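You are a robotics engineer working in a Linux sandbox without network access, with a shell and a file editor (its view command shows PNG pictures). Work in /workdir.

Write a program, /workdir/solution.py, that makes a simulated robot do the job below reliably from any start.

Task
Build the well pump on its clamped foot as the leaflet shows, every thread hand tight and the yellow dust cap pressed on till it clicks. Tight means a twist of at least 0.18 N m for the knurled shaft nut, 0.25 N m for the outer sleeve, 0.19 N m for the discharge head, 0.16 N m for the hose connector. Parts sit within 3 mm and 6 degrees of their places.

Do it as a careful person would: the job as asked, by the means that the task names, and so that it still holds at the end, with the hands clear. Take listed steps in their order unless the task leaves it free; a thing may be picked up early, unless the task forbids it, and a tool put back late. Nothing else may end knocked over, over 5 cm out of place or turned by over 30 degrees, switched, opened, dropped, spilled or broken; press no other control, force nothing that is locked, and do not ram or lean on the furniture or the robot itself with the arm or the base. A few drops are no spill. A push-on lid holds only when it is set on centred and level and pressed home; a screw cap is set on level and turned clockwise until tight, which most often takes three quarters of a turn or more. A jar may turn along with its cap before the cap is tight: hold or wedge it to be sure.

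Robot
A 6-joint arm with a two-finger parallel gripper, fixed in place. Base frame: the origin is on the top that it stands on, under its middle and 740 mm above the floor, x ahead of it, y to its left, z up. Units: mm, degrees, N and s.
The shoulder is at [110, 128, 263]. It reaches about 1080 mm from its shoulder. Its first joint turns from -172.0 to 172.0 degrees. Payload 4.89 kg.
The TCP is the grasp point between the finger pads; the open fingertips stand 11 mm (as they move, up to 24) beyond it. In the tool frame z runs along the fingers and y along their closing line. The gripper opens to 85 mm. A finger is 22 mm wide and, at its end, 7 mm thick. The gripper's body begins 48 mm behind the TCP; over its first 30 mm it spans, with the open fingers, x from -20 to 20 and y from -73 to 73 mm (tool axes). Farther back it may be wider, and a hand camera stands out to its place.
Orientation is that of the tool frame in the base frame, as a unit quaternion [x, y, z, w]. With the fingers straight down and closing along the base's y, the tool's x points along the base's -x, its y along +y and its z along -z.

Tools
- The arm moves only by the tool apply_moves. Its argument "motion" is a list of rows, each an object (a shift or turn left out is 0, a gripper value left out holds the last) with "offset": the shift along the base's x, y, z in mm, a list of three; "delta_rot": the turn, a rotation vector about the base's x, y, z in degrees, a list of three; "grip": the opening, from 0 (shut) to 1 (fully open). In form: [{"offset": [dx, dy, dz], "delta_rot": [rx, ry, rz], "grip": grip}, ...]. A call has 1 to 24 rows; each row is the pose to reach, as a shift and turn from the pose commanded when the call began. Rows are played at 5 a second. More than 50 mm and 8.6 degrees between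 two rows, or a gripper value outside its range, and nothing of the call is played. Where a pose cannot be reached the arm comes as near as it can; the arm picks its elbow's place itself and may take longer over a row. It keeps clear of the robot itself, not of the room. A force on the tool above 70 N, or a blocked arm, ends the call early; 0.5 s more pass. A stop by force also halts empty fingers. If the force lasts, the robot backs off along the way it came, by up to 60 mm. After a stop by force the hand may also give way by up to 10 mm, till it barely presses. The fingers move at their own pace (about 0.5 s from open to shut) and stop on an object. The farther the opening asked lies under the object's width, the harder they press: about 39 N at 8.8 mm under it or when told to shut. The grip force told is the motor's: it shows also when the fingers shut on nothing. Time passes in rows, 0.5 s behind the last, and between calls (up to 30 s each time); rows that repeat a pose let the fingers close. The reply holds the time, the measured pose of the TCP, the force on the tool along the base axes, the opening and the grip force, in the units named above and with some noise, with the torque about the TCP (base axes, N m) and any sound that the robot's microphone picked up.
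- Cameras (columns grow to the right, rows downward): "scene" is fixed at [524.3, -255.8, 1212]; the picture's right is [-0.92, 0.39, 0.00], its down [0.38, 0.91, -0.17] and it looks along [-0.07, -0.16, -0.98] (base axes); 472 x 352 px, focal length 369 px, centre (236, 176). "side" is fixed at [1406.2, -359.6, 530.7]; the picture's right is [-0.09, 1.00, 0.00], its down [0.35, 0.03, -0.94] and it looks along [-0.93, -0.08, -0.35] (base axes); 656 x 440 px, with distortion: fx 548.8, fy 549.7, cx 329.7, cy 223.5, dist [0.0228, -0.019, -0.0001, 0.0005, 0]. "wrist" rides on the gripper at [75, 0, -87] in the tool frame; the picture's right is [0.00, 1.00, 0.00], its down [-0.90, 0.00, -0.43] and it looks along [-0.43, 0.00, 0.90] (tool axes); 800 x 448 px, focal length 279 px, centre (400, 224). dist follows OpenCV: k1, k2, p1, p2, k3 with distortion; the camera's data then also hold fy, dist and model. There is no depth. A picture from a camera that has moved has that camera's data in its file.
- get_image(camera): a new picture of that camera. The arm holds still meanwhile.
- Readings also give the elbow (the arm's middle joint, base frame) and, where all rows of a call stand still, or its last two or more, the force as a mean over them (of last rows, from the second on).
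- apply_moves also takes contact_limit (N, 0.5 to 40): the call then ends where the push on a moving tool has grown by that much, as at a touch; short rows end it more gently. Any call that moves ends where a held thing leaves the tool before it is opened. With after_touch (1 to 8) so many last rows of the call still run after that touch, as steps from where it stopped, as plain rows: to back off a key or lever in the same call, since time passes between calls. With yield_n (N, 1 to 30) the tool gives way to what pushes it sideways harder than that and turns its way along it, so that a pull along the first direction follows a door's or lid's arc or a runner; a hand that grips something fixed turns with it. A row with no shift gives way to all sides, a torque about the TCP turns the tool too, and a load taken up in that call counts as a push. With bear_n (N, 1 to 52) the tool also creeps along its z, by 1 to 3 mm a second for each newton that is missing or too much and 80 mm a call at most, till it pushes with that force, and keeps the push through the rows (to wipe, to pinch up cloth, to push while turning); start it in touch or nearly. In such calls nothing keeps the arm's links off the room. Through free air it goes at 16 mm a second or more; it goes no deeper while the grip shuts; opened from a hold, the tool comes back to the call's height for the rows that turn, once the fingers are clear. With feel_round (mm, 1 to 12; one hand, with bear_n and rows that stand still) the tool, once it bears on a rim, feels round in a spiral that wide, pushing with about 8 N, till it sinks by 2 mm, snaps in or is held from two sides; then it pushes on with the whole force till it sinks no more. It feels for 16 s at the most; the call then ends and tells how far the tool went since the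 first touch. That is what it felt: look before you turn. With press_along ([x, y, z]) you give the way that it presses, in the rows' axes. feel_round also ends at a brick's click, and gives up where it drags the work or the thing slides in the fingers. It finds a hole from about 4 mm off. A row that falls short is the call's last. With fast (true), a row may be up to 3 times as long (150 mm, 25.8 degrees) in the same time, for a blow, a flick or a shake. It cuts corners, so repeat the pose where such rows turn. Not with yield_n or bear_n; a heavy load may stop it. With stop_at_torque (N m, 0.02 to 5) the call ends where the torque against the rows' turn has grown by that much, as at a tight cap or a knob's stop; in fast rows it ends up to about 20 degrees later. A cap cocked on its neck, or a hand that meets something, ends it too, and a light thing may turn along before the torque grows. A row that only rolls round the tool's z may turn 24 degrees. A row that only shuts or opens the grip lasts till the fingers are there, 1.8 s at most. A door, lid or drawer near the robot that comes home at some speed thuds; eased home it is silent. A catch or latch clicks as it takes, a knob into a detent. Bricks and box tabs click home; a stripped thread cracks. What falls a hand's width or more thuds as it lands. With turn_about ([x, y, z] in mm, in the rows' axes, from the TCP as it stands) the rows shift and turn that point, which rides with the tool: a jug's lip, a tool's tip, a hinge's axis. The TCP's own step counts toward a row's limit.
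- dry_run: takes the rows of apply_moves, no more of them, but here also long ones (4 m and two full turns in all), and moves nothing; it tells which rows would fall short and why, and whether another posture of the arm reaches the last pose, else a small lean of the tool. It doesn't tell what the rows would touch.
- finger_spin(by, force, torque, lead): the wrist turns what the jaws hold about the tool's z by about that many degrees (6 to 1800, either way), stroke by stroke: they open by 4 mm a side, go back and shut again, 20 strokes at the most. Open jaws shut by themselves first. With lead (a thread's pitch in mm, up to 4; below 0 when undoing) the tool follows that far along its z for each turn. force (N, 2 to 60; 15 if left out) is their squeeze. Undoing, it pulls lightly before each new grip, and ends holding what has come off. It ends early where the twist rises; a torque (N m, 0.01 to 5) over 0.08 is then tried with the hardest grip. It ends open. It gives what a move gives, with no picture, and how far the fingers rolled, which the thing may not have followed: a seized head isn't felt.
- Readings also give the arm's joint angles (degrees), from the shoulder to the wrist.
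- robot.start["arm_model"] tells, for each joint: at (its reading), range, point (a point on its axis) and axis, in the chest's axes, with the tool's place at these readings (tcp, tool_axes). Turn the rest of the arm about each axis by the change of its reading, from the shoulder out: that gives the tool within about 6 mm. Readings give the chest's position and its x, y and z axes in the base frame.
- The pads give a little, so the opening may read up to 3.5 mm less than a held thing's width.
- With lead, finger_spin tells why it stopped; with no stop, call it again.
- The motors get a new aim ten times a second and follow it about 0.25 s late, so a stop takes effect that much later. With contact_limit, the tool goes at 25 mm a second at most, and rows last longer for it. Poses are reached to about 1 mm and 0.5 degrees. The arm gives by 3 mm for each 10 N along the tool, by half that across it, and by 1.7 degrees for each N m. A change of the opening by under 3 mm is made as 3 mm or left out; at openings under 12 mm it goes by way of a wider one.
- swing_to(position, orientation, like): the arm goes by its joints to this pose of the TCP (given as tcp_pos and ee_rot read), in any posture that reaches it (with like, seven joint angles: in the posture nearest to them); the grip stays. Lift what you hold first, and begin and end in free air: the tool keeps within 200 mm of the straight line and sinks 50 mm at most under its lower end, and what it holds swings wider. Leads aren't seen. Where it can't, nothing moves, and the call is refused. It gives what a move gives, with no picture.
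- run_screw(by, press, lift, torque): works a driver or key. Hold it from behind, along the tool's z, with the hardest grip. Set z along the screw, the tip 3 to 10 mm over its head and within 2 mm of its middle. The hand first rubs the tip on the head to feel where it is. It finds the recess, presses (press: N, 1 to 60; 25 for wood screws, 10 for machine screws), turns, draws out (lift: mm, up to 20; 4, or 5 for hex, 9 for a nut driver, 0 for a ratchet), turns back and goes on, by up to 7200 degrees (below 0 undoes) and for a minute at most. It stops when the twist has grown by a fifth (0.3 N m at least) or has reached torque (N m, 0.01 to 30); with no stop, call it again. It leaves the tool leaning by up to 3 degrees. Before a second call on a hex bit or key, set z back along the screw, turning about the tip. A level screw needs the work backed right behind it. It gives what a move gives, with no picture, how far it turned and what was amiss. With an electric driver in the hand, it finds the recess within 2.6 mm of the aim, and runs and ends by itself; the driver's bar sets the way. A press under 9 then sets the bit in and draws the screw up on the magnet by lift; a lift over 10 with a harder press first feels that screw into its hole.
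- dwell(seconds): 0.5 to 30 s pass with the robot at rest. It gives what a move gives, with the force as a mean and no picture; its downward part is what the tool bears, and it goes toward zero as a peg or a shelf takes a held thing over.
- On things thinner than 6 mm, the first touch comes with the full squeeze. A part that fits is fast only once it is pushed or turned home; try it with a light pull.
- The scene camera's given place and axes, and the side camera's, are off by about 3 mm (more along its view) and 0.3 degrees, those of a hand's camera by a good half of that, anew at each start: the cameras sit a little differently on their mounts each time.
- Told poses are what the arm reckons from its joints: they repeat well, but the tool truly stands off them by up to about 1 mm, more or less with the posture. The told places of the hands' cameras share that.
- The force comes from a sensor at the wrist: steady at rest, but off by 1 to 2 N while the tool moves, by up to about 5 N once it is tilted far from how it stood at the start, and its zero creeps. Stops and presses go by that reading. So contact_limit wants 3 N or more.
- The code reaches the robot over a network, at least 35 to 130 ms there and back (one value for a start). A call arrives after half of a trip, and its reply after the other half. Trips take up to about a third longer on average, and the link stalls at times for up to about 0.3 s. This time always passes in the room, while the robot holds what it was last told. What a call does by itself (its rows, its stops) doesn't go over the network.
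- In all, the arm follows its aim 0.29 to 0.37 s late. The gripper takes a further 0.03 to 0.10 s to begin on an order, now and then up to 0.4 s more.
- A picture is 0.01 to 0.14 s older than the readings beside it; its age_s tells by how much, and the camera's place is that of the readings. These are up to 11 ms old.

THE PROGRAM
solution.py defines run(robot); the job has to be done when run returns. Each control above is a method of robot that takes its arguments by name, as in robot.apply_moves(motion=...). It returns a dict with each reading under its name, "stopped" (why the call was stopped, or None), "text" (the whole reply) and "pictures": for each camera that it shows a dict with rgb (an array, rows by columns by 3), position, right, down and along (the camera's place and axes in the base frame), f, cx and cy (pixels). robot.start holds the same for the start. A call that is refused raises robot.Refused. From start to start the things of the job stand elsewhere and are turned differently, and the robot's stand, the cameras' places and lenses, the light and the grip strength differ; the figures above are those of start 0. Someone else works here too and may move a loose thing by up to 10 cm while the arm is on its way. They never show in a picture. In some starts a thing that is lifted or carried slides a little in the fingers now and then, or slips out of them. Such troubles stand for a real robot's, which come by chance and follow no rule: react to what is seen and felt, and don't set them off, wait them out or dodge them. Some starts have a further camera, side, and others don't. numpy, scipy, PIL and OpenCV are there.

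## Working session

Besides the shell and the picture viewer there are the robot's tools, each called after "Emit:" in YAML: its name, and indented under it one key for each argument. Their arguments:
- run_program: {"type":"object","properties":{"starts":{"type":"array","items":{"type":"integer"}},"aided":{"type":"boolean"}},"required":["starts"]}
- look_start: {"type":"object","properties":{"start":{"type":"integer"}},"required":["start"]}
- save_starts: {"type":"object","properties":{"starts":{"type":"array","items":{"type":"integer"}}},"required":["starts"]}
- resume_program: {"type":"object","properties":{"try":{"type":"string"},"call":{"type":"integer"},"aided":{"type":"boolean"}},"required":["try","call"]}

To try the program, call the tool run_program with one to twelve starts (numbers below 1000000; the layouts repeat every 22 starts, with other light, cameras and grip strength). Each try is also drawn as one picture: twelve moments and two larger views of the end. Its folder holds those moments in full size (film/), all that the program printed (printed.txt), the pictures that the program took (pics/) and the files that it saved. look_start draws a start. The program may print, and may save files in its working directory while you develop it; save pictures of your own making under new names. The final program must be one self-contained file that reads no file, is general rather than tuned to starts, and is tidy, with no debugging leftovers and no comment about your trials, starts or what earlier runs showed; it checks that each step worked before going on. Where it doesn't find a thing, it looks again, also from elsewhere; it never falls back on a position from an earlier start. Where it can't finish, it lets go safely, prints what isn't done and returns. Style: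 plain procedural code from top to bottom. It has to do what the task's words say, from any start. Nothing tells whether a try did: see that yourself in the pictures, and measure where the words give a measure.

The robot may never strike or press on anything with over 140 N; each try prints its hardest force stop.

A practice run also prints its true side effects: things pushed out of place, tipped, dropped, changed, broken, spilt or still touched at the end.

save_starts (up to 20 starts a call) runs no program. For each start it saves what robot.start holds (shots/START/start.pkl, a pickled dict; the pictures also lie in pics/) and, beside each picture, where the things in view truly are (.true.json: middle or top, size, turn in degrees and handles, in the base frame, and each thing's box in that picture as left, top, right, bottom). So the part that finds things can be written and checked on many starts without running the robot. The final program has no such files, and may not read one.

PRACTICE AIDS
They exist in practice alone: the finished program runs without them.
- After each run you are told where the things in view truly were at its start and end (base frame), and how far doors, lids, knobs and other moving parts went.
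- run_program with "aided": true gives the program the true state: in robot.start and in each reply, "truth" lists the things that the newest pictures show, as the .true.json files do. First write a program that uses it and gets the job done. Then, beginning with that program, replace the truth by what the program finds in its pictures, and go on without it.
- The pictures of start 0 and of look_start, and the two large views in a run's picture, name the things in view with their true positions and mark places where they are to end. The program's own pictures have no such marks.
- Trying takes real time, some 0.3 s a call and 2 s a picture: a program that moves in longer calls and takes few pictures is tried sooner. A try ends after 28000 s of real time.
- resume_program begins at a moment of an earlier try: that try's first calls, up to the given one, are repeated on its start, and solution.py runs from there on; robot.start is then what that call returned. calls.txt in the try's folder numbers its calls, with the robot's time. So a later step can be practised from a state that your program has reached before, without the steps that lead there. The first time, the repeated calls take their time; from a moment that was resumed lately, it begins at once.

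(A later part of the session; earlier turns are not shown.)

```bash
cd /workdir; for s in 19 20 21 2; do echo "-- $s"; ./pr 035_start$s 130 | grep -v -E "^rim|REC up|leaflet|calib|^foot|neighbour|L5 t|stand_up True|^1[0-9] " | sed 's/  */ /g' | cut -c1-110; done
```

```text
-- 19
PICK bearing spider [ 550.42 -453.65 12. ] 300.0 0.0 19.86
PUT [ 459.57 -374.37 0. ] 25.82 tilt 179.89
PICK bearing spider [ 459.56 -374.36 12.05] 310.0 -65.0 3.72
PUT [ 459.57 -374.37 0. ] 12.18 tilt 64.72
REC flipped bearing spider ([473.0, -361.0, 6.0], 180, 143.0) 3
PICK dust cap [368.37 -9.63 17. ] 20.0 -65.0 4.69
PUT [ 512.01 -447.51 0. ] 16.72 tilt 65.14
REC flipped dust cap None 3
PICK shaft bush [ 546.22 -175.75 18. ] 320.0 -65.0 4.96
PUT [ 602.17 -161.38 0. ] 7.0 tilt 64.95
REC flipped shaft bush ([600.0, -169.0, 12.0], 90, -60.0) 3
PICK discharge head [ 210.1 -244.9 35. ] 20.0 -10.0 13.64
PUT [ 553.41 -196.35 0. ] 23.54 tilt 179.71
PICK discharge head [ 553.41 -196.26 35.14] 340.0 0.0 10.5
PUT [ 553.41 -196.35 0. ] 25.05 tilt 179.6
REC flipped discharge head ([553.0, -196.0, 18.0], 0, 139.0) 3
PICK knurled shaft nut [ 586.36 -235.22 10. ] 320.0 -65.0 4.98
PUT [ 630.23 -252.01 0. ] 18.65 tilt 70.08
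REC flipped knurled shaft nut None 3
PICK stage impeller [ 641.11 -385.75 10.5 ] 320.0 0.0 19.88
PUT [ 627.01 -401.97 0. ] 26.91 tilt 179.89
PICK stage impeller [ 627.01 -401.98 10.54] 320.0 0.0 19.84
PUT [ 627.01 -401.97 0. ] 26.9 tilt 179.77
REC flipped stage impeller None 3
PICK diffuser bowl [ 546.52 -322.99 20. ] 290.0 -65.0 3.6
PUT [ 557.09 -304.45 0. ] 10.56 tilt 60.13
 t 518.3 [512.8, -304.3, 50.7] F [0.3, 2.1, -1.3] g 65.1 0.0 ["out of reach, approached as far as the arm can:
REC flipped diffuser bowl None 3
PICK strainer ring [ 594.84 -531.89 22. ] 300.0 0.0 19.88
PUT [ 606.31 -527.56 0. ] 26.61 tilt 179.89
PICK strainer ring [ 606.33 -527.57 22.06] 300.0 0.0 19.85
PUT [ 606.31 -527.56 0. ] 26.61 tilt 179.74
REC flipped strainer ring None 3
PICK valve poppet [400.99 -65.38 33. ] 320.0 0.0 19.84
PUT [427.37 82.42 0. ] 26.54 tilt 179.89
PICK valve poppet [427.33 82.42 33.02] 350.0 -65.0 12.16
PUT [427.37 82.42 0. ] 8.83 tilt 65.06
REC flipped valve poppet None 3
-- 20
PICK bearing spider [ 153.09 -572.62 12. ] 270.0 -65.0 3.75
PUT [443.54 86.41 0. ] 15.08 tilt 64.89
REC flipped bearing spider ([433.0, 70.0, 6.0], 180, -31.0) 3
PICK dust cap [288.59 -75.6 17. ] 310.0 -65.0 4.99
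PUT [ 203.9 -554.35 0. ] 16.63 tilt 65.0
 t 169.1 [203.9, -524.0, 33.6] F [-2.6, -1.5, 1.3] g 40.9 0.1 ["out of reach, approached as far as the arm can
REC flipped dust cap None 3
PICK shaft bush [ 272.97 -755.46 18. ] 320.0 0.0 18.9
PUT [456.94 -95.58 0. ] 22.18 tilt 179.84
PICK shaft bush [456.93 -95.6 18.03] 340.0 -65.0 4.91
PUT [456.94 -95.58 0. ] 13.65 tilt 65.22
REC flipped shaft bush ([463.0, -99.0, 12.0], 90, -150.0) 3
PICK discharge head [ 73.33 -333.17 35. ] 300.0 -65.0 2.82
PUT [ 299.01 -502.84 0. ] 8.57 tilt 60.08
REC flipped discharge head ([306.0, -503.0, 26.0], 110, -54.0) 3
PICK knurled shaft nut [359.83 -83.82 10. ] 280.0 -65.0 4.77
 L6 t 365.6 [362.6, -96.9, 68.4] F [3.1, -0.2, 3.4] g 40.3 0.0 TOUCH 
stand_up False 180 [359.83 -83.82 10. ]
PICK stage impeller [ 417.68 -468.68 10.5 ] 290.0 -65.0 4.48
PUT [ 451.13 -486.69 0. ] 14.62 tilt 64.95
REC flipped stage impeller ([455.0, -472.0, 5.0], 180, 126.0) 3
PICK diffuser bowl [ 409.86 -368.03 20. ] 320.0 -65.0 3.62
PUT [ 464.86 -337.32 0. ] 9.34 tilt 59.93
REC flipped diffuser bowl None 3
PICK strainer ring [ 307.53 -296.52 22. ] 280.0 0.0 19.76
PUT [ 396.87 -421.45 0. ] 5.2 tilt 179.77
PICK strainer ring [ 396.85 -421.41 22.11] 300.0 -65.0 3.13
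PUT [ 396.87 -421.45 0. ] 9.5 tilt 59.91
REC flipped strainer ring None 3
PICK valve poppet [ 324.71 -199.85 33. ] 210.0 -65.0 8.17
PUT [ 377.98 -299.21 0. ] 7.81 tilt 65.09
REC flipped valve poppet None 3
PICK knurled shaft nut [359.84 -83.47 10. ] 30.0 -65.0 4.42
no route [ 322.96 -212.75 125.35] [370.59 -77.26 66.49]
PICK knurled shaft nut [359.84 -83.47 10. ] 40.0 -65.0 4.36
PUT [ 388.64 -511.08 0. ] 19.37 tilt 69.88
REC flipped knurled shaft nut None 3
-- 21
PICK bearing spider [ 596.72 -283.94 12. ] 280.0 0.0 19.02
PUT [ 245.85 -345.41 0. ] 26.56 tilt 179.64
PICK bearing spider [ 245.87 -345.44 12.16] 280.0 0.0 19.96
PUT [ 245.85 -345.41 0. ] 26.55 tilt 179.64
REC flipped bearing spider ([245.0, -345.0, 6.0], 0, -66.0) 2
PICK dust cap [323.97 -97.03 17. ] 280.0 -65.0 4.83
PUT [ 364.81 -379.29 0. ] 9.0 tilt 64.92
no route [ 310.07 -394.26 55.97] [ 372.25 -348.08 145.37]
no route [ 310.07 -394.26 55.97] [ 386.86 -355.98 145.37]
no route [ 310.07 -394.26 55.97] [ 392.14 -362.47 145.37]
no route [ 310.07 -394.26 55.97] [ 396.89 -378.39 145.37]
no route [ 310.07 -394.26 55.97] [ 332.74 -380.19 145.37]
no route [ 310.07 -394.26 55.97] [ 334.07 -388.46 145.37]
no route [ 310.07 -394.26 55.97] [ 493.91 -347.22 125.37]
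no route [ 310.07 -394.26 55.97] [ 493.91 -328.67 132.61]
no route [ 310.07 -394.26 55.97] [ 519.35 -335. 132.61]
no route [ 310.07 -394.26 55.97] [ 466.3 -263.7 125.37]
no route [ 310.07 -394.26 55.97] [ 457.94 -264.3 125.37]
no route [ 310.07 -394.26 55.97] [ 450.03 -267.04 125.37]
no route [ 310.07 -394.26 55.97] [ 493.09 -281.36 125.37]
no route [ 310.07 -394.26 55.97] [ 496.43 -297.63 125.37]
no route [ 310.07 -394.26 55.97] [ 485.71 -319.72 125.37]
no route [ 310.07 -394.26 55.97] [ 307.25 -235.49 125.37]
no route [ 310.07 -394.26 55.97] [ 321.86 -243.39 125.37]
no route [ 310.07 -394.26 55.97] [ 272.49 -283.53 125.37]
no route [ 310.07 -394.26 55.97] [ 312.05 -217.58 132.61]
no route [ 310.07 -394.26 55.97] [ 334.98 -230.28 132.61]
no route [ 310.07 -394.26 55.97] [ 267.74 -267.61 125.37]
no route [ 310.07 -394.26 55.97] [ 252.78 -304.38 125.37]
no route [ 310.07 -394.26 55.97] [ 246.17 -284.32 132.61]
no route [ 310.07 -394.26 55.97] [ 213.97 -349.2 125.37]
no route [ 310.07 -394.26 55.97] [ 218.66 -356.14 125.37]
no route [ 310.07 -394.26 55.97] [ 200.67 -306.53 132.61]
no route [ 310.07 -394.26 55.97] [ 192.14 -331.31 132.61]
no route [ 310.07 -394.26 55.97] [ 392.07 -219.52 125.37]
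no route [ 310.07 -394.26 55.97] [ 400.13 -221.82 125.37]
no route [ 310.07 -394.26 55.97] [ 375.57 -221.43 125.37]
no route [ 310.07 -394.26 55.97] [ 417.22 -239.45 125.37]
no route [ 310.07 -394.26 55.97] [ 419.13 -255.95 125.37]
no route [ 310.07 -394.26 55.97] [ 407.97 -205.01 132.61]
no route [ 310.07 -394.26 55.97] [ 223.52 -398. 125.37]
no route [ 310.07 -394.26 55.97] [ 217.51 -403.83 125.37]
no route [ 310.07 -394.26 55.97] [ 212.88 -382.8 132.61]
no route [ 310.07 -394.26 55.97] [ 213.2 -411.01 125.37]
REC flipped dust cap None 0
no route [ 310.07 -394.26 55.97] [ 882.75 -191.26 143.37]
no route [ 310.07 -394.26 55.97] [ 891.02 -189.94 143.37]
no route [ 310.07 -394.26 55.97] [ 899.35 -190.8 143.37]
no route [ 310.07 -394.26 55.97] [ 892.82 -254.09 143.37]
no route [ 310.07 -394.26 55.97] [ 887.8 -210.12 139.47]
no route [ 310.07 -394.26 55.97] [ 891.02 -209.46 139.47]
no route [ 310.07 -394.26 55.97] [ 815.11 -173.21 143.37]
no route [ 310.07 -394.26 55.97] [ 823.38 -171.89 143.37]
no route [ 310.07 -394.26 55.97] [ 831.72 -172.75 143.37]
no route [ 310.07 -394.26 55.97] [ 846.33 -180.65 143.37]
no route [ 310.07 -394.26 55.97] [ 841.1 -231.29 143.37]
no route [ 310.07 -394.26 55.97] [ 825.18 -236.04 143.37]
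not there shaft bush True 0.95
no route [ 310.07 -394.26 55.97] [ 282.06 -127.12 352.41]
no route [ 310.07 -394.26 55.97] [ 281.17 -154.38 340.37]
no route [ 310.07 -394.26 55.97] [ 364.51 -129.8 352.41]
no route [ 310.07 -394.26 55.97] [ 363.63 -157.06 340.37]
no route [ 310.07 -394.26 55.97] [ 446.97 -132.47 352.41]
no route [ 310.07 -394.26 55.97] [ 446.08 -159.74 340.37]
no route [ 310.07 -394.26 55.97] [288.87 82.77 352.41]
no route [ 310.07 -394.26 55.97] [287.99 55.51 340.37]
no route [ 310.07 -394.26 55.97] [371.33 80.09 352.41]
no route [ 310.07 -394.26 55.97] [370.44 52.83 340.37]
no route [ 310.07 -394.26 55.97] [453.79 77.42 352.41]
no route [ 310.07 -394.26 55.97] [452.9 50.15 340.37]
no route [ 310.07 -394.26 55.97] [618.7 72.06 352.41]
no route [ 310.07 -394.26 55.97] [617.81 44.79 340.37]
no route [ 310.07 -394.26 55.97] [618.7 72.06 352.41]
no route [ 310.07 -394.26 55.97] [617.81 44.79 340.37]
no route [ 310.07 -394.26 55.97] [618.7 72.06 352.41]
no route [ 310.07 -394.26 55.97] [617.81 44.79 340.37]
no route [ 310.07 -394.26 55.97] [ 611.88 -137.83 352.41]
no route [ 310.07 -394.26 55.97] [ 611. -165.09 340.37]
no route [ 310.07 -394.26 55.97] [ 611.88 -137.83 352.41]
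no route [ 310.07 -394.26 55.97] [ 611. -165.09 340.37]
no route [ 310.07 -394.26 55.97] [ 611.88 -137.83 352.41]
no route [ 310.07 -394.26 55.97] [ 611. -165.09 340.37]
no route [ 310.07 -394.26 55.97] [ 859.25 -145.86 352.41]
no route [ 310.07 -394.26 55.97] [ 776.8 -143.18 352.41]
no route [ 310.07 -394.26 55.97] [ 775.91 -170.45 340.37]
no route [ 310.07 -394.26 55.97] [866.07 64.03 352.41]
no route [ 310.07 -394.26 55.97] [865.18 36.76 340.37]
no route [ 310.07 -394.26 55.97] [783.61 66.71 352.41]
no route [ 310.07 -394.26 55.97] [782.73 39.44 340.37]
Traceback (most recent call last):
 File "solution.py", line 1489, in run
 take_stock(cell); continue
 ~~~~~~~~~~^^^^^^
 File "solution.py", line 817, in take_stock
 cell.parts, cell.mat = find_parts(cell, views), mat_places(cell, views)
 ~~~~~~~~~~^^^^^^^^^^^^^
 File "solution.py", line 665, in find_parts
 sightings(views, kind.marks, places, 2 * wanted.count(kind.name) + 3, yaws.get(kind.name, (0,)))]
 ~~~~~~~~~^^^^^^^^^^^^^^^^^^^^^^^^^^^^^^^^^^^^^^^^^^^^^^^^^^^^^^^^^^^^^^^^^^^^^^^^^^^^^^^^^^^^^^^
 File "solution.py", line 605, in sightings
 spots = spots[likeness(views, marks[:1], spots) > 0.3]
 ~~~~~~~~^^^^^^^^^^^^^^^^^^^^^^^^^
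 File "solution.py", line 598, in likeness
 scores *= [sample(view, tints(view)[colour], there).mean(axis=1) for view in views]
ValueError: operands could not be broadcast together with shapes (0,34924) (0,) (0,34924) 
-- 2
PICK bearing spider [ 663.3 -616.9 12. ] 300.0 0.0 19.86
 bad grip t 100.9 [663.6, -617.0, 22.6] F [-0.8, -0.4, 0.2] g 39.3 0.0 
stand_up False 180 [ 663.3 -616.9 12. ]
PICK dust cap [ 151.56 -322.72 17. ] 320.0 0.0 18.56
solution.py:1050: RuntimeWarning: invalid value encountered in arccos
 log('PUT', place, merit, 'tilt', np.degrees(np.arccos(min(1, pose[1][2, 2])))) #DBG
PUT [ 491.17 -271.47 0. ] 25.84 tilt nan
PICK dust cap [ 491.17 -271.47 17. ] 300.0 -65.0 4.91
PUT [ 491.17 -271.47 0. ] 15.17 tilt 65.08
REC flipped dust cap None 3
PICK shaft bush [ 669.76 -407.75 18. ] 260.0 -65.0 4.47
PUT [ 393.9 -467.02 0. ] 7.29 tilt 65.02
REC flipped shaft bush ([388.0, -469.0, 12.0], 90, 105.0) 3
PICK discharge head [ 101.29 -259.23 35. ] 280.0 -30.0 8.03
PUT [ 428.56 -295.56 0. ] 23.83 tilt 179.73
PICK discharge head [ 428.48 -295.58 35.13] 10.0 -65.0 2.59
PUT [ 428.56 -295.56 0. ] 14.57 tilt 59.75
REC flipped discharge head ([430.0, -300.0, 26.0], 110, 175.0) 3
PICK knurled shaft nut [ 356.6 -262.99 10. ] 220.0 0.0 3.44
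PUT [ 349.59 -426.57 0. ] 11.65 tilt 179.89
PICK knurled shaft nut [ 349.58 -426.56 10.03] 310.0 -65.0 3.33
PUT [ 349.59 -426.57 0. ] 10.65 tilt 69.72
REC flipped knurled shaft nut ([359.0, -435.0, 5.0], 180, -85.0) 3
PICK stage impeller [ 575.6 -334.35 10.5 ] 310.0 -65.0 4.47
PUT [ 557.64 -332.15 0. ] 17.14 tilt 65.21
REC flipped stage impeller None 3
PICK diffuser bowl [ 485.26 -387.66 20. ] 280.0 -65.0 3.59
PUT [ 476.74 -420.78 0. ] 6.33 tilt 59.98
REC flipped diffuser bowl None 3
PICK strainer ring [ 277.74 -485.39 22. ] 340.0 -65.0 2.63
PUT [ 331.3 -491.11 0. ] 7.74 tilt 59.9
REC flipped strainer ring None 3
PICK valve poppet [ 270.05 -151.93 33. ] 330.0 -65.0 10.02
PUT [ 482.53 -547.92 0. ] 9.66 tilt 65.15
REC flipped valve poppet None 3
PICK bearing spider [ 718.1 -630.1 12. ] 300.0 0.0 19.81
PUT [ 495.03 -356.24 0. ] 12.21 tilt 180.0
PICK bearing spider [ 495.03 -356.24 12. ] 20.0 -65.0 3.02
PUT [ 495.03 -356.24 0. ] 16.12 tilt 65.19
REC flipped bearing spider None 3
```

```bash
cd /workdir && wc -l src/*.py ex/*.py && cat mk && cat src/00_head.py src/05_kinds.py src/10_geom.py
```

```text
   20 src/00_head.py
   66 src/05_kinds.py
  112 src/10_geom.py
   97 src/20_room.py
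  119 src/30_move.py
  127 src/40_see.py
   48 src/42_bench.py
  127 src/43_find.py
  179 src/44_survey.py
   16 src/46_fallen.py
   53 src/50_grasp.py
  172 src/55_handle.py
  285 src/60_fit.py
   37 ex/base.py
   44 ex/dbg.py
   42 ex/drop.py
   77 ex/e2.py
   42 ex/flip.py
   42 ex/res.py
   18 ex/run1.py
   53 ex/stack.py
   31 ex/vis.py
 1807 total
#!/bin/bash
cat src/*.py ex/dbg.py - > solution.py
"""Build the four-stage well pump on its clamped foot, in the order of the leaflet.

Lengths are in mm, angles in degrees, forces in N and twists in N m; all places are in the base frame.
A pose is a pair (position, rotation matrix). A part's pose has its origin at the middle of the part's
lower end and its z along the part's axis.
"""
from types import SimpleNamespace

import cv2
import numpy as np
from scipy import ndimage
from scipy.optimize import least_squares
from scipy.spatial.transform import Rotation

UP = np.array([0.0, 0.0, 1.0])



class Unfinished(Exception):
    """The job can't be carried on."""

# ---------------------------------------------------------------- the parts

def grid(*axes):
    return np.stack(np.meshgrid(*axes, indexing="ij"), axis=-1).reshape(-1, len(axes)).astype(float)


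def circles(height, *radii):
    angles = np.arange(12) * np.pi / 6
    return np.vstack([np.column_stack([r * np.cos(angles + r), r * np.sin(angles + r), np.full(12, height)]) for r in radii])


def oblong(height, half_length, half_width):
    return np.vstack([grid(np.linspace(-half_length, half_length, 6)[1:-1], (-half_width, half_width), (height,)),
                      grid((-half_length, half_length), np.linspace(-half_width, half_width, 5)[1:-1], (height,))])


def kind(name, outline, grip, side_grip, marks, rim, lies=False, steepest=115, trust=1.0, upright_marks=None):
    """What is known of a kind of part.

    outline: (radius, low, high) of each stretch along its axis
    grip: the width gripped as it stands, and how low the fingertips go
    side_grip: the width gripped as it lies, where along its axis, and how far past the axis the fingertips go
    marks: (colour, points) that show on the part and round it as it waits on the mat, its own colour first
    rim: (height, radius, how the colour changes outward) of a sharp circle seen from above
    steepest: the most that the hand's lean and the part's tilt may add up to when it is stood up
    """
    return SimpleNamespace(name=name, outline=outline, grip=grip, side_grip=side_grip, marks=marks, rim=rim, lies=lies,
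                           steepest=steepest, trust=trust, upright_marks=upright_marks or marks, colour=marks[0][0],
                           height=outline[-1][2])


RING = kind("strainer ring", [(29, 0, 22)], (58, 6), (58, 11, 9),
            [("solid", circles(22, 28)), ("mat", circles(0, 6, 14)), ("mat", circles(22, 35, 38))], (22, 28.4, -1))
IMPELLER = kind("stage impeller", [(20, 0, 10.5)], (40, 1.5), (40, 5, 10),
                [("white", circles(10, 10, 17.5)), ("mat", circles(10, 23.5, 28))], (10, 19.9, -1))
BOWL = kind("diffuser bowl", [(25.5, 0, 20)], (51, 3), (51, 10, 9),
            [("dark", circles(20, 10, 17, 24)), ("mat", circles(18, 28.5, 34))], (20, 6.2, 1))
SPIDER = kind("bearing spider", [(25.5, 0, 12)], (51, 1.5), (51, 6, 10),
              [("gleam", circles(12, 10.5, 23.5)), ("dim", circles(12, 3, 17)), ("mat", circles(12, 30, 34))],
              (12, 25.1, -1))
BUSH = kind("shaft bush", [(12, 0, 18)], (24, 11), (24, 14, 8),
            [("white", circles(18, 9)), ("dim", circles(18, 1.5)), ("mat", circles(16, 17, 21))], (18, 5.7, 1),
            steepest=55)
NUT = kind("knurled shaft nut", [(13, 0, 10)], (26, 1.5), (26, 5, 10),
           [("brass", circles(10, 8, 11)), ("dim", circles(10, 1)), ("mat", circles(10, 17, 21))], (10, 4.4, 1))
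SLEEVE = kind("outer sleeve", [(30, 0, 124)], (58, 96), (58, 72, 14),
              [("steel", oblong(55, 45, 8)), ("solid", oblong(45, 60, 22)), ("mat", oblong(45, 69, 34))],
              (124, 28.65, -1), lies=True, steepest=60,
              upright_marks=[("steel", circles(124, 28)), ("mat", circles(124, 35, 39))])
HEAD = kind("discharge head", [(29, 0, 15), (23.5, 15, 35)], (42, 18), (58, 12, 9),
            [("gleam", circles(35, 17)), ("brass", circles(15, 18, 22, 26)), ("mat", circles(15, 35, 40))],
            (35, 13.4, 1), steepest=70)
POPPET = kind("valve poppet", [(12, 0, 6), (6, 6, 33)], (12, 22), (12, 22, 8),
              [("red", circles(33, 2)), ("red", circles(5, 8)), ("mat", circles(5, 16, 20))],
              (4, 11.5, (-1.5, 1.5, 0)), steepest=65)
CONNECTOR = kind("hose connector", [(13, 0, 8), (18.5, 8, 20), (11, 20, 43)], (21, 22), (21, 33, 8),
                 [("steel", grid((-11, -7.5, -4), (-7, 0, 7), (32,))), ("steel", grid((2, 7, 12, 18), (-4, 0, 4), (24,))),
                  ("solid", grid((-19, -16), (-6, 0, 6), (26,))), ("mat", grid((4, 9, 14, 19), (-14, 14), (18,))),
                  ("mat", oblong(20, 27, 24))], (43, 7.6, 1), lies=True, steepest=50, trust=0.85,
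                 upright_marks=[("steel", circles(43, 8.5)), ("steel", circles(20, 13.5)), ("mat", circles(20, 22, 26))])
CAP = kind("dust cap", [(14, 0, 17)], (27, 4), (27, 8, 8),
           [("yellow", circles(17, 1.5)), ("yellow", circles(17, 6, 11)), ("mat", circles(15, 18, 22))],
           (16.5, 13.3, (-1.5, -0.5, 1)), steepest=70)
KINDS = (RING, IMPELLER, BOWL, SPIDER, BUSH, NUT, SLEEVE, HEAD, POPPET, CONNECTOR, CAP)
FOOT_MARKS = [("brass", circles(55, 14, 19)), ("steel", oblong(10, 55, 40)), ("mat", oblong(10, 66, 51))]

# ---------------------------------------------------------------- poses

def unit(v):
    return np.asarray(v, float) / np.linalg.norm(v)


def heading(angle):
    return np.array([np.cos(np.radians(angle)), np.sin(np.radians(angle)), 0.0])


def bearing(v):
    return np.degrees(np.arctan2(v[1], v[0]))


def wrap(angle, period=360.0):
    return (angle + period / 2) % period - period / 2


def turn(vector):
    return Rotation.from_rotvec(vector, degrees=True).as_matrix()


def turn_between(start, end):
    return Rotation.from_matrix(end @ start.T).as_rotvec(degrees=True)


def hand_rotation(yaw, lean=0.0):
    """Fingers down, the camera looking toward yaw. A negative lean brings the camera over the fingertips."""
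    return turn(UP * yaw) @ turn([0, 180 - lean, 0])


def frame_along(axis):
    """A rotation whose z is this axis."""
    side = np.cross(UP, axis)
    side = unit(side) if np.linalg.norm(side) > 1e-6 else np.array([0.0, 1.0, 0.0])
    return np.column_stack([np.cross(side, axis), side, axis])


def compose(a, b):
    return a[0] + a[1] @ b[0], a[1] @ b[1]


def inverse(a):
    return -a[1].T @ a[0], a[1].T


def shifted(pose, shift):
    return pose[0] + np.asarray(shift, float), pose[1]


def line_between(start, end, step, step_angle):
    """Poses on the straight way from start (left out) to end."""
    shift, spin = end[0] - start[0], turn_between(start[1], end[1])
    count = int(max(1, np.ceil(np.linalg.norm(shift) / step), np.ceil(np.linalg.norm(spin) / step_angle)))
    return [(start[0] + shift * k / count, turn(spin * k / count) @ start[1]) for k in range(1, count + 1)]


# ---------------------------------------------------------------- the arm

SHOULDER = np.array([60.0, 0.0, 263.0])
UPPER_ARM, FOREARM, WRIST_LINK, WRIST_ASIDE, HAND_LENGTH = 425.0, 392.0, 100.0, 134.0, 242.0
JOINT_LOW = np.array([-165.0, -90.0, 12.0, -60.0, 35.0, -170.0])
JOINT_HIGH = np.array([165.0, 105.0, 158.0, 267.0, 145.0, 170.0])


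def arm_joints(pose):
    """The six joint angles for a tool pose in the arm's usual posture, or None where it is out of reach."""
    place, axes = pose
    wrist = place - HAND_LENGTH * axes[:, 2] - SHOULDER
    radius = np.hypot(wrist[0], wrist[1])
    if radius < WRIST_ASIDE + 30:
        return None
    pan = bearing(wrist) - np.degrees(np.arcsin(WRIST_ASIDE / radius))
    ahead, left = heading(pan), heading(pan + 90)
    link = unit(np.cross(axes[:, 2], left))
    reach = wrist - WRIST_LINK * link
    out, rise = reach @ ahead, reach[2]
    cos_elbow = (out ** 2 + rise ** 2 - UPPER_ARM ** 2 - FOREARM ** 2) / (2 * UPPER_ARM * FOREARM)
    if abs(cos_elbow) > 1:
        return None
    elbow = np.arccos(cos_elbow)
    lift = np.arctan2(out, rise) - np.arctan2(FOREARM * np.sin(elbow), UPPER_ARM + FOREARM * cos_elbow)
    pitch = np.degrees(lift + elbow + np.arctan2(link[2], link @ ahead))
    joints = np.array([pan, np.degrees(lift), np.degrees(elbow), pitch, np.degrees(np.arccos(axes[:, 2] @ left)),
                       np.degrees(np.arctan2(link @ axes[:, 1], -link @ axes[:, 0]))])
    return joints if np.all((joints > JOINT_LOW) & (joints < JOINT_HIGH)) else None


def arm_chain(joints):
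    """The tool's pose at these joint angles, and the arm's links as (end, end, radius)."""
    pan, lift, elbow, pitch, yaw, roll = joints
    ahead, left = heading(pan), heading(pan + 90)

    def leaning(angle):
        return np.sin(np.radians(angle)) * ahead + np.cos(np.radians(angle)) * UP

    knee = SHOULDER + UPPER_ARM * leaning(lift)
    end = knee + FOREARM * leaning(lift + elbow)
    link = leaning(lift + elbow - pitch + 90)
    wrist = end + WRIST_ASIDE * left + WRIST_LINK * link
    z = np.cos(np.radians(yaw)) * left + np.sin(np.radians(yaw)) * np.cross(left, link)
    x = turn(z * roll) @ -link
    links = [(SHOULDER + 138 * left, knee + 138 * left, 62), (knee, end, 52), (end, end + WRIST_ASIDE * left, 48),
             (wrist - (WRIST_LINK + 15) * link, wrist, 46), (wrist - 15 * z, wrist + 110 * z, 44)]
    return (wrist + HAND_LENGTH * z, np.column_stack([x, np.cross(z, x), z])), links


def fingertip(gap):
    """How far the fingertips stand beyond the TCP at this opening."""
    return min(23.7, np.sqrt(57.5 ** 2 - (gap / 2 - 5.5) ** 2) - 33.1)
```

```bash
cd /workdir && cat src/20_room.py src/30_move.py
```

```text
# ---------------------------------------------------------------- what the arm must keep clear of

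def cylinder(pose, radius, low, high):
    return compose(pose, (UP * (low + high) / 2, np.eye(3))), np.array([radius, (high - low) / 2])


def box(pose, low, high):
    low, high = np.array(low, float), np.array(high, float)
    return compose(pose, ((low + high) / 2, np.eye(3))), (high - low) / 2


def standing_at(x, y, yaw=0.0):
    return np.array([x, y, 0.0]), turn(UP * yaw)


ROBOT_STAND = [box(standing_at(0, 0), (-122, -224, 74), (162, 224, 116)), cylinder(standing_at(60, 0), 112, 0, 80),
               cylinder(standing_at(60, 0), 78, 0, 345), cylinder(standing_at(-79, -174), 27, 100, 1500)]


def distance_to(points, solid):
    (centre, axes), half = solid
    local = np.abs((points - centre) @ axes)
    if len(half) == 2:
        local = np.column_stack([np.hypot(local[:, 0], local[:, 1]), local[:, 2]])
    beyond = local - half
    return np.linalg.norm(np.maximum(beyond, 0), axis=1) + np.minimum(beyond.max(axis=1), 0)


def clearance(balls, solids):
    """The least gap between any ball (x, y, z, radius) and any solid."""
    return min([np.min(distance_to(balls[:, :3], solid) - balls[:, 3]) for solid in solids], default=1000.0)


def moved_balls(balls, pose):
    return np.column_stack([pose[0] + balls[:, :3] @ pose[1].T, balls[:, 3]])


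def ball_row(start, end, radius):
    count = int(np.linalg.norm(np.subtract(end, start)) / (0.8 * radius)) + 2
    return np.column_stack([np.linspace(start, end, count), np.full(count, radius)])


def hand_balls(gap):
    """The gripper and its camera at this opening, as balls in the tool frame."""
    tip, side = fingertip(gap), gap / 2
    rows = [ball_row((0, 0, -104), (0, 0, -135), 38), ball_row((-34, 0, -97), (-34, 0, -120), 25),
            ball_row((40, 0, -118), (70, 0, -108), 11), ball_row((80, 0, -98), (82, 0, -104), 20)]
    for y in (-1, 1):
        rows.append(ball_row((0, 0, -75), (0, y * 32, -82), 20))
        for x in (-1, 1):
            rows += [ball_row((x * 8, y * (side + 3.5), tip - 3), (x * 8, y * (side + 3.5), tip - 36), 3.6),
                     ball_row((x * 7, y * (side + 7), tip - 27), (x * 7, y * (side + 24), tip - 50), 7),
                     ball_row((x * 7, y * (side + 24), tip - 50), (x * 7, y * (54 + gap / 9), -64 - gap / 4), 9),
                     ball_row((x * 13, y * (side + 7), tip - 44), (x * 13, y * 13, -77), 7)]
    return np.vstack(rows)


def part_solids(part):
    return [cylinder(part.pose, *section) for section in part.kind.outline]


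def part_balls(kind):
    """A part's outline as points in its own frame."""
    rim = np.array([heading(angle) for angle in range(0, 360, 30)])
    points = [rim * radius + UP * z for radius, low, high in kind.outline
              for z in np.linspace(low, high, 2 + int((high - low) / 15))]
    return np.column_stack([np.vstack(points), np.zeros(12 * len(points))])


def fixed_solids(cell):
    solids = ROBOT_STAND + cell.scenery
    if cell.foot is not None:
        solids = solids + [box(cell.foot, (-62, -47, 0), (62, 47, 10)), box(cell.foot, (-54, -14, 0), (54, 14, 23))]
        solids += [cylinder(cell.foot, *section) for section in cell.pump]
    return solids


def all_solids(cell, without=None):
    return fixed_solids(cell) + [solid for part in cell.parts if part is not without and part is not cell.held
                                 for solid in part_solids(part)]


def room_at(pose, balls, solids):
    """How much room the hand (these balls) and the arm have at a tool pose; far below zero where it is out of reach."""
    joints = arm_joints(pose)
    if joints is None:
        return -1000.0
    hand = moved_balls(balls, pose)
    links = [ball_row(*link) for link in arm_chain(joints)[1]]
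    arm, wrist = np.vstack(links), np.vstack(links[3:] + [hand])
    long_links = np.vstack(links[:2])
    gaps = np.linalg.norm(wrist[:, None, :3] - long_links[None, :, :3], axis=2) - wrist[:, 3:] - long_links[:, 3]
    bulky = np.vstack([hand[hand[:, 3] > 8], arm])
    return min(clearance(hand, solids), clearance(np.vstack(links[2:]), solids) - 5,
               clearance(long_links, solids[3:]) - 5, np.min(bulky[:, 2] - bulky[:, 3]), gaps.min() + 10)


# ---------------------------------------------------------------- moving

ROUTE_HEIGHTS = ((0, 0), (110, 110), (150, 150), (110, 250), (200, 200), (150, 300), (250, 250), (300, 300), (350, 350),
                 (420, 420), (520, 520))


def note(cell, reply):
    cell.reply = reply
    cell.tool = np.array(reply["tcp_pos"], float), Rotation.from_quat(reply["ee_rot"]).as_matrix()
    cell.force = np.array(reply["contact_force"], float)
    cell.gap = float(reply["finger_gap"])
    cell.clicks += any(line.startswith("heard") and ("snap" in line or "click" in line) for line in reply["text"].split("\n"))


def play(cell, poses, gap=None, **options):
    """Run the tool through these poses. False if something stopped it."""
    for first in range(0, len(poses), 20):
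        chunk = poses[first:first + 20]
        rows = [{"offset": (place - cell.aim[0]).tolist(), "delta_rot": turn_between(cell.aim[1], axes).tolist()}
                for place, axes in chunk]
        if gap is not None:
            rows = [dict(row, grip=float(np.clip(gap / 85, 0, 1))) for row in rows]
        note(cell, cell.robot.apply_moves(motion=rows, **options))
        log_move(cell, options)  #DBG
        stopped = cell.reply["stopped"] or "out of reach" in cell.reply["text"]
        cell.aim = cell.tool if stopped or "bear_n" in options else chunk[-1]
        if stopped:
            return False
    return True


def trim_aim(cell):
    """In free air, draw the reckoned commanded pose toward the measured one; the joints' sticking averages out."""
    spin = turn_between(cell.aim[1], cell.tool[1])
    cell.aim = cell.aim[0] + 0.4 * (cell.tool[0] - cell.aim[0]), turn(0.4 * spin) @ cell.aim[1]


def glide(cell, goal, gap=None, step=40):
    """A straight move through free air."""
    arrived = play(cell, line_between(cell.aim, goal, step, 8) + [goal], gap)
    trim_aim(cell)
    return arrived


def feel_toward(cell, goal, limit):
    """A slow straight move that ends at a push of this many newtons. False if it touched something."""
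    return play(cell, line_between(cell.aim, goal, 10, 4), contact_limit=limit)


def set_gap(cell, gap):
    play(cell, [cell.aim] * 2, gap)


def carried_balls(gap, held):
    balls = hand_balls(gap)
    return balls if held is None else np.vstack([balls, moved_balls(part_balls(held.kind), held.in_hand)])


def raised(pose, height):
    """The pose lifted to this height, and drawn toward the robot as far as the reach asks."""
    inward = unit((SHOULDER - pose[0]) * [1, 1, 0])
    for pull in range(0, 300, 20):
        higher = shifted(pose, UP * max(0, height - pose[0][2]) + inward * pull)
        if arm_joints(higher) is not None:
            return higher
    return pose


def swing_between(start, end):
    """Poses on the way from start to end on which every joint turns evenly."""
    first, last = arm_joints(start), arm_joints(end)
    if first is None or last is None:
        return line_between(start, end, 40, 7)
    for count in range(1 + int(np.abs(last - first).max() / 7), 200):
        poses = [start] + [arm_chain(first + (last - first) * k / count)[0] for k in range(1, count)] + [end]
        if all(len(line_between(a, b, 45, 8)) == 1 for a, b in zip(poses, poses[1:])):
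            return poses[1:]


def find_route(start, goal, balls, solids):
    """The lowest way from start to goal that keeps well clear of everything, as poses; None if there is none."""
    best, best_room = None, 2.0
    for heights in ROUTE_HEIGHTS:
        leave, arrive = raised(start, heights[0]), raised(goal, heights[1])
        across = swing_between(leave, arrive)
        ends = [line_between(start, leave, 40, 8), line_between(arrive, goal, 40, 8)]
        room = route_room([leave] + across, balls, solids, 25)
        room = min(room, 5 * route_room([start] + ends[0], balls, solids, 5),
                   5 * route_room([arrive] + ends[1], balls, solids, 5))
        if room > best_room + 1:
            best, best_room = (ends[0] if leave[0][2] > start[0][2] else []) + across + ends[1], room
        if room >= 25:
            break
    return best


def route_room(poses, balls, solids, enough):
    """The least room along a way, counted up to enough."""
    room = enough
    for start, end in zip(poses, poses[1:]):
        for pose in line_between(start, end, 20, 5):
            room = min(room, room_at(pose, balls, solids), np.min(moved_balls(balls, pose)[:, 2]) + 5)
            if room < 0:
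                return room
    return room


def travel(cell, goal, gap=None):
    """Go to a pose on a planned way. False if the arm didn't get there or lost its load."""
    balls = carried_balls(max(cell.gap, gap or 0), cell.held)
    route = find_route(cell.aim, goal, balls, all_solids(cell, cell.held))
    if route is None:
        log('no route', cell.aim[0], goal[0])  #DBG
        return False
    arrived = play(cell, route, gap)
    trim_aim(cell)
    return arrived and np.linalg.norm(cell.tool[0] - goal[0]) < 8
```

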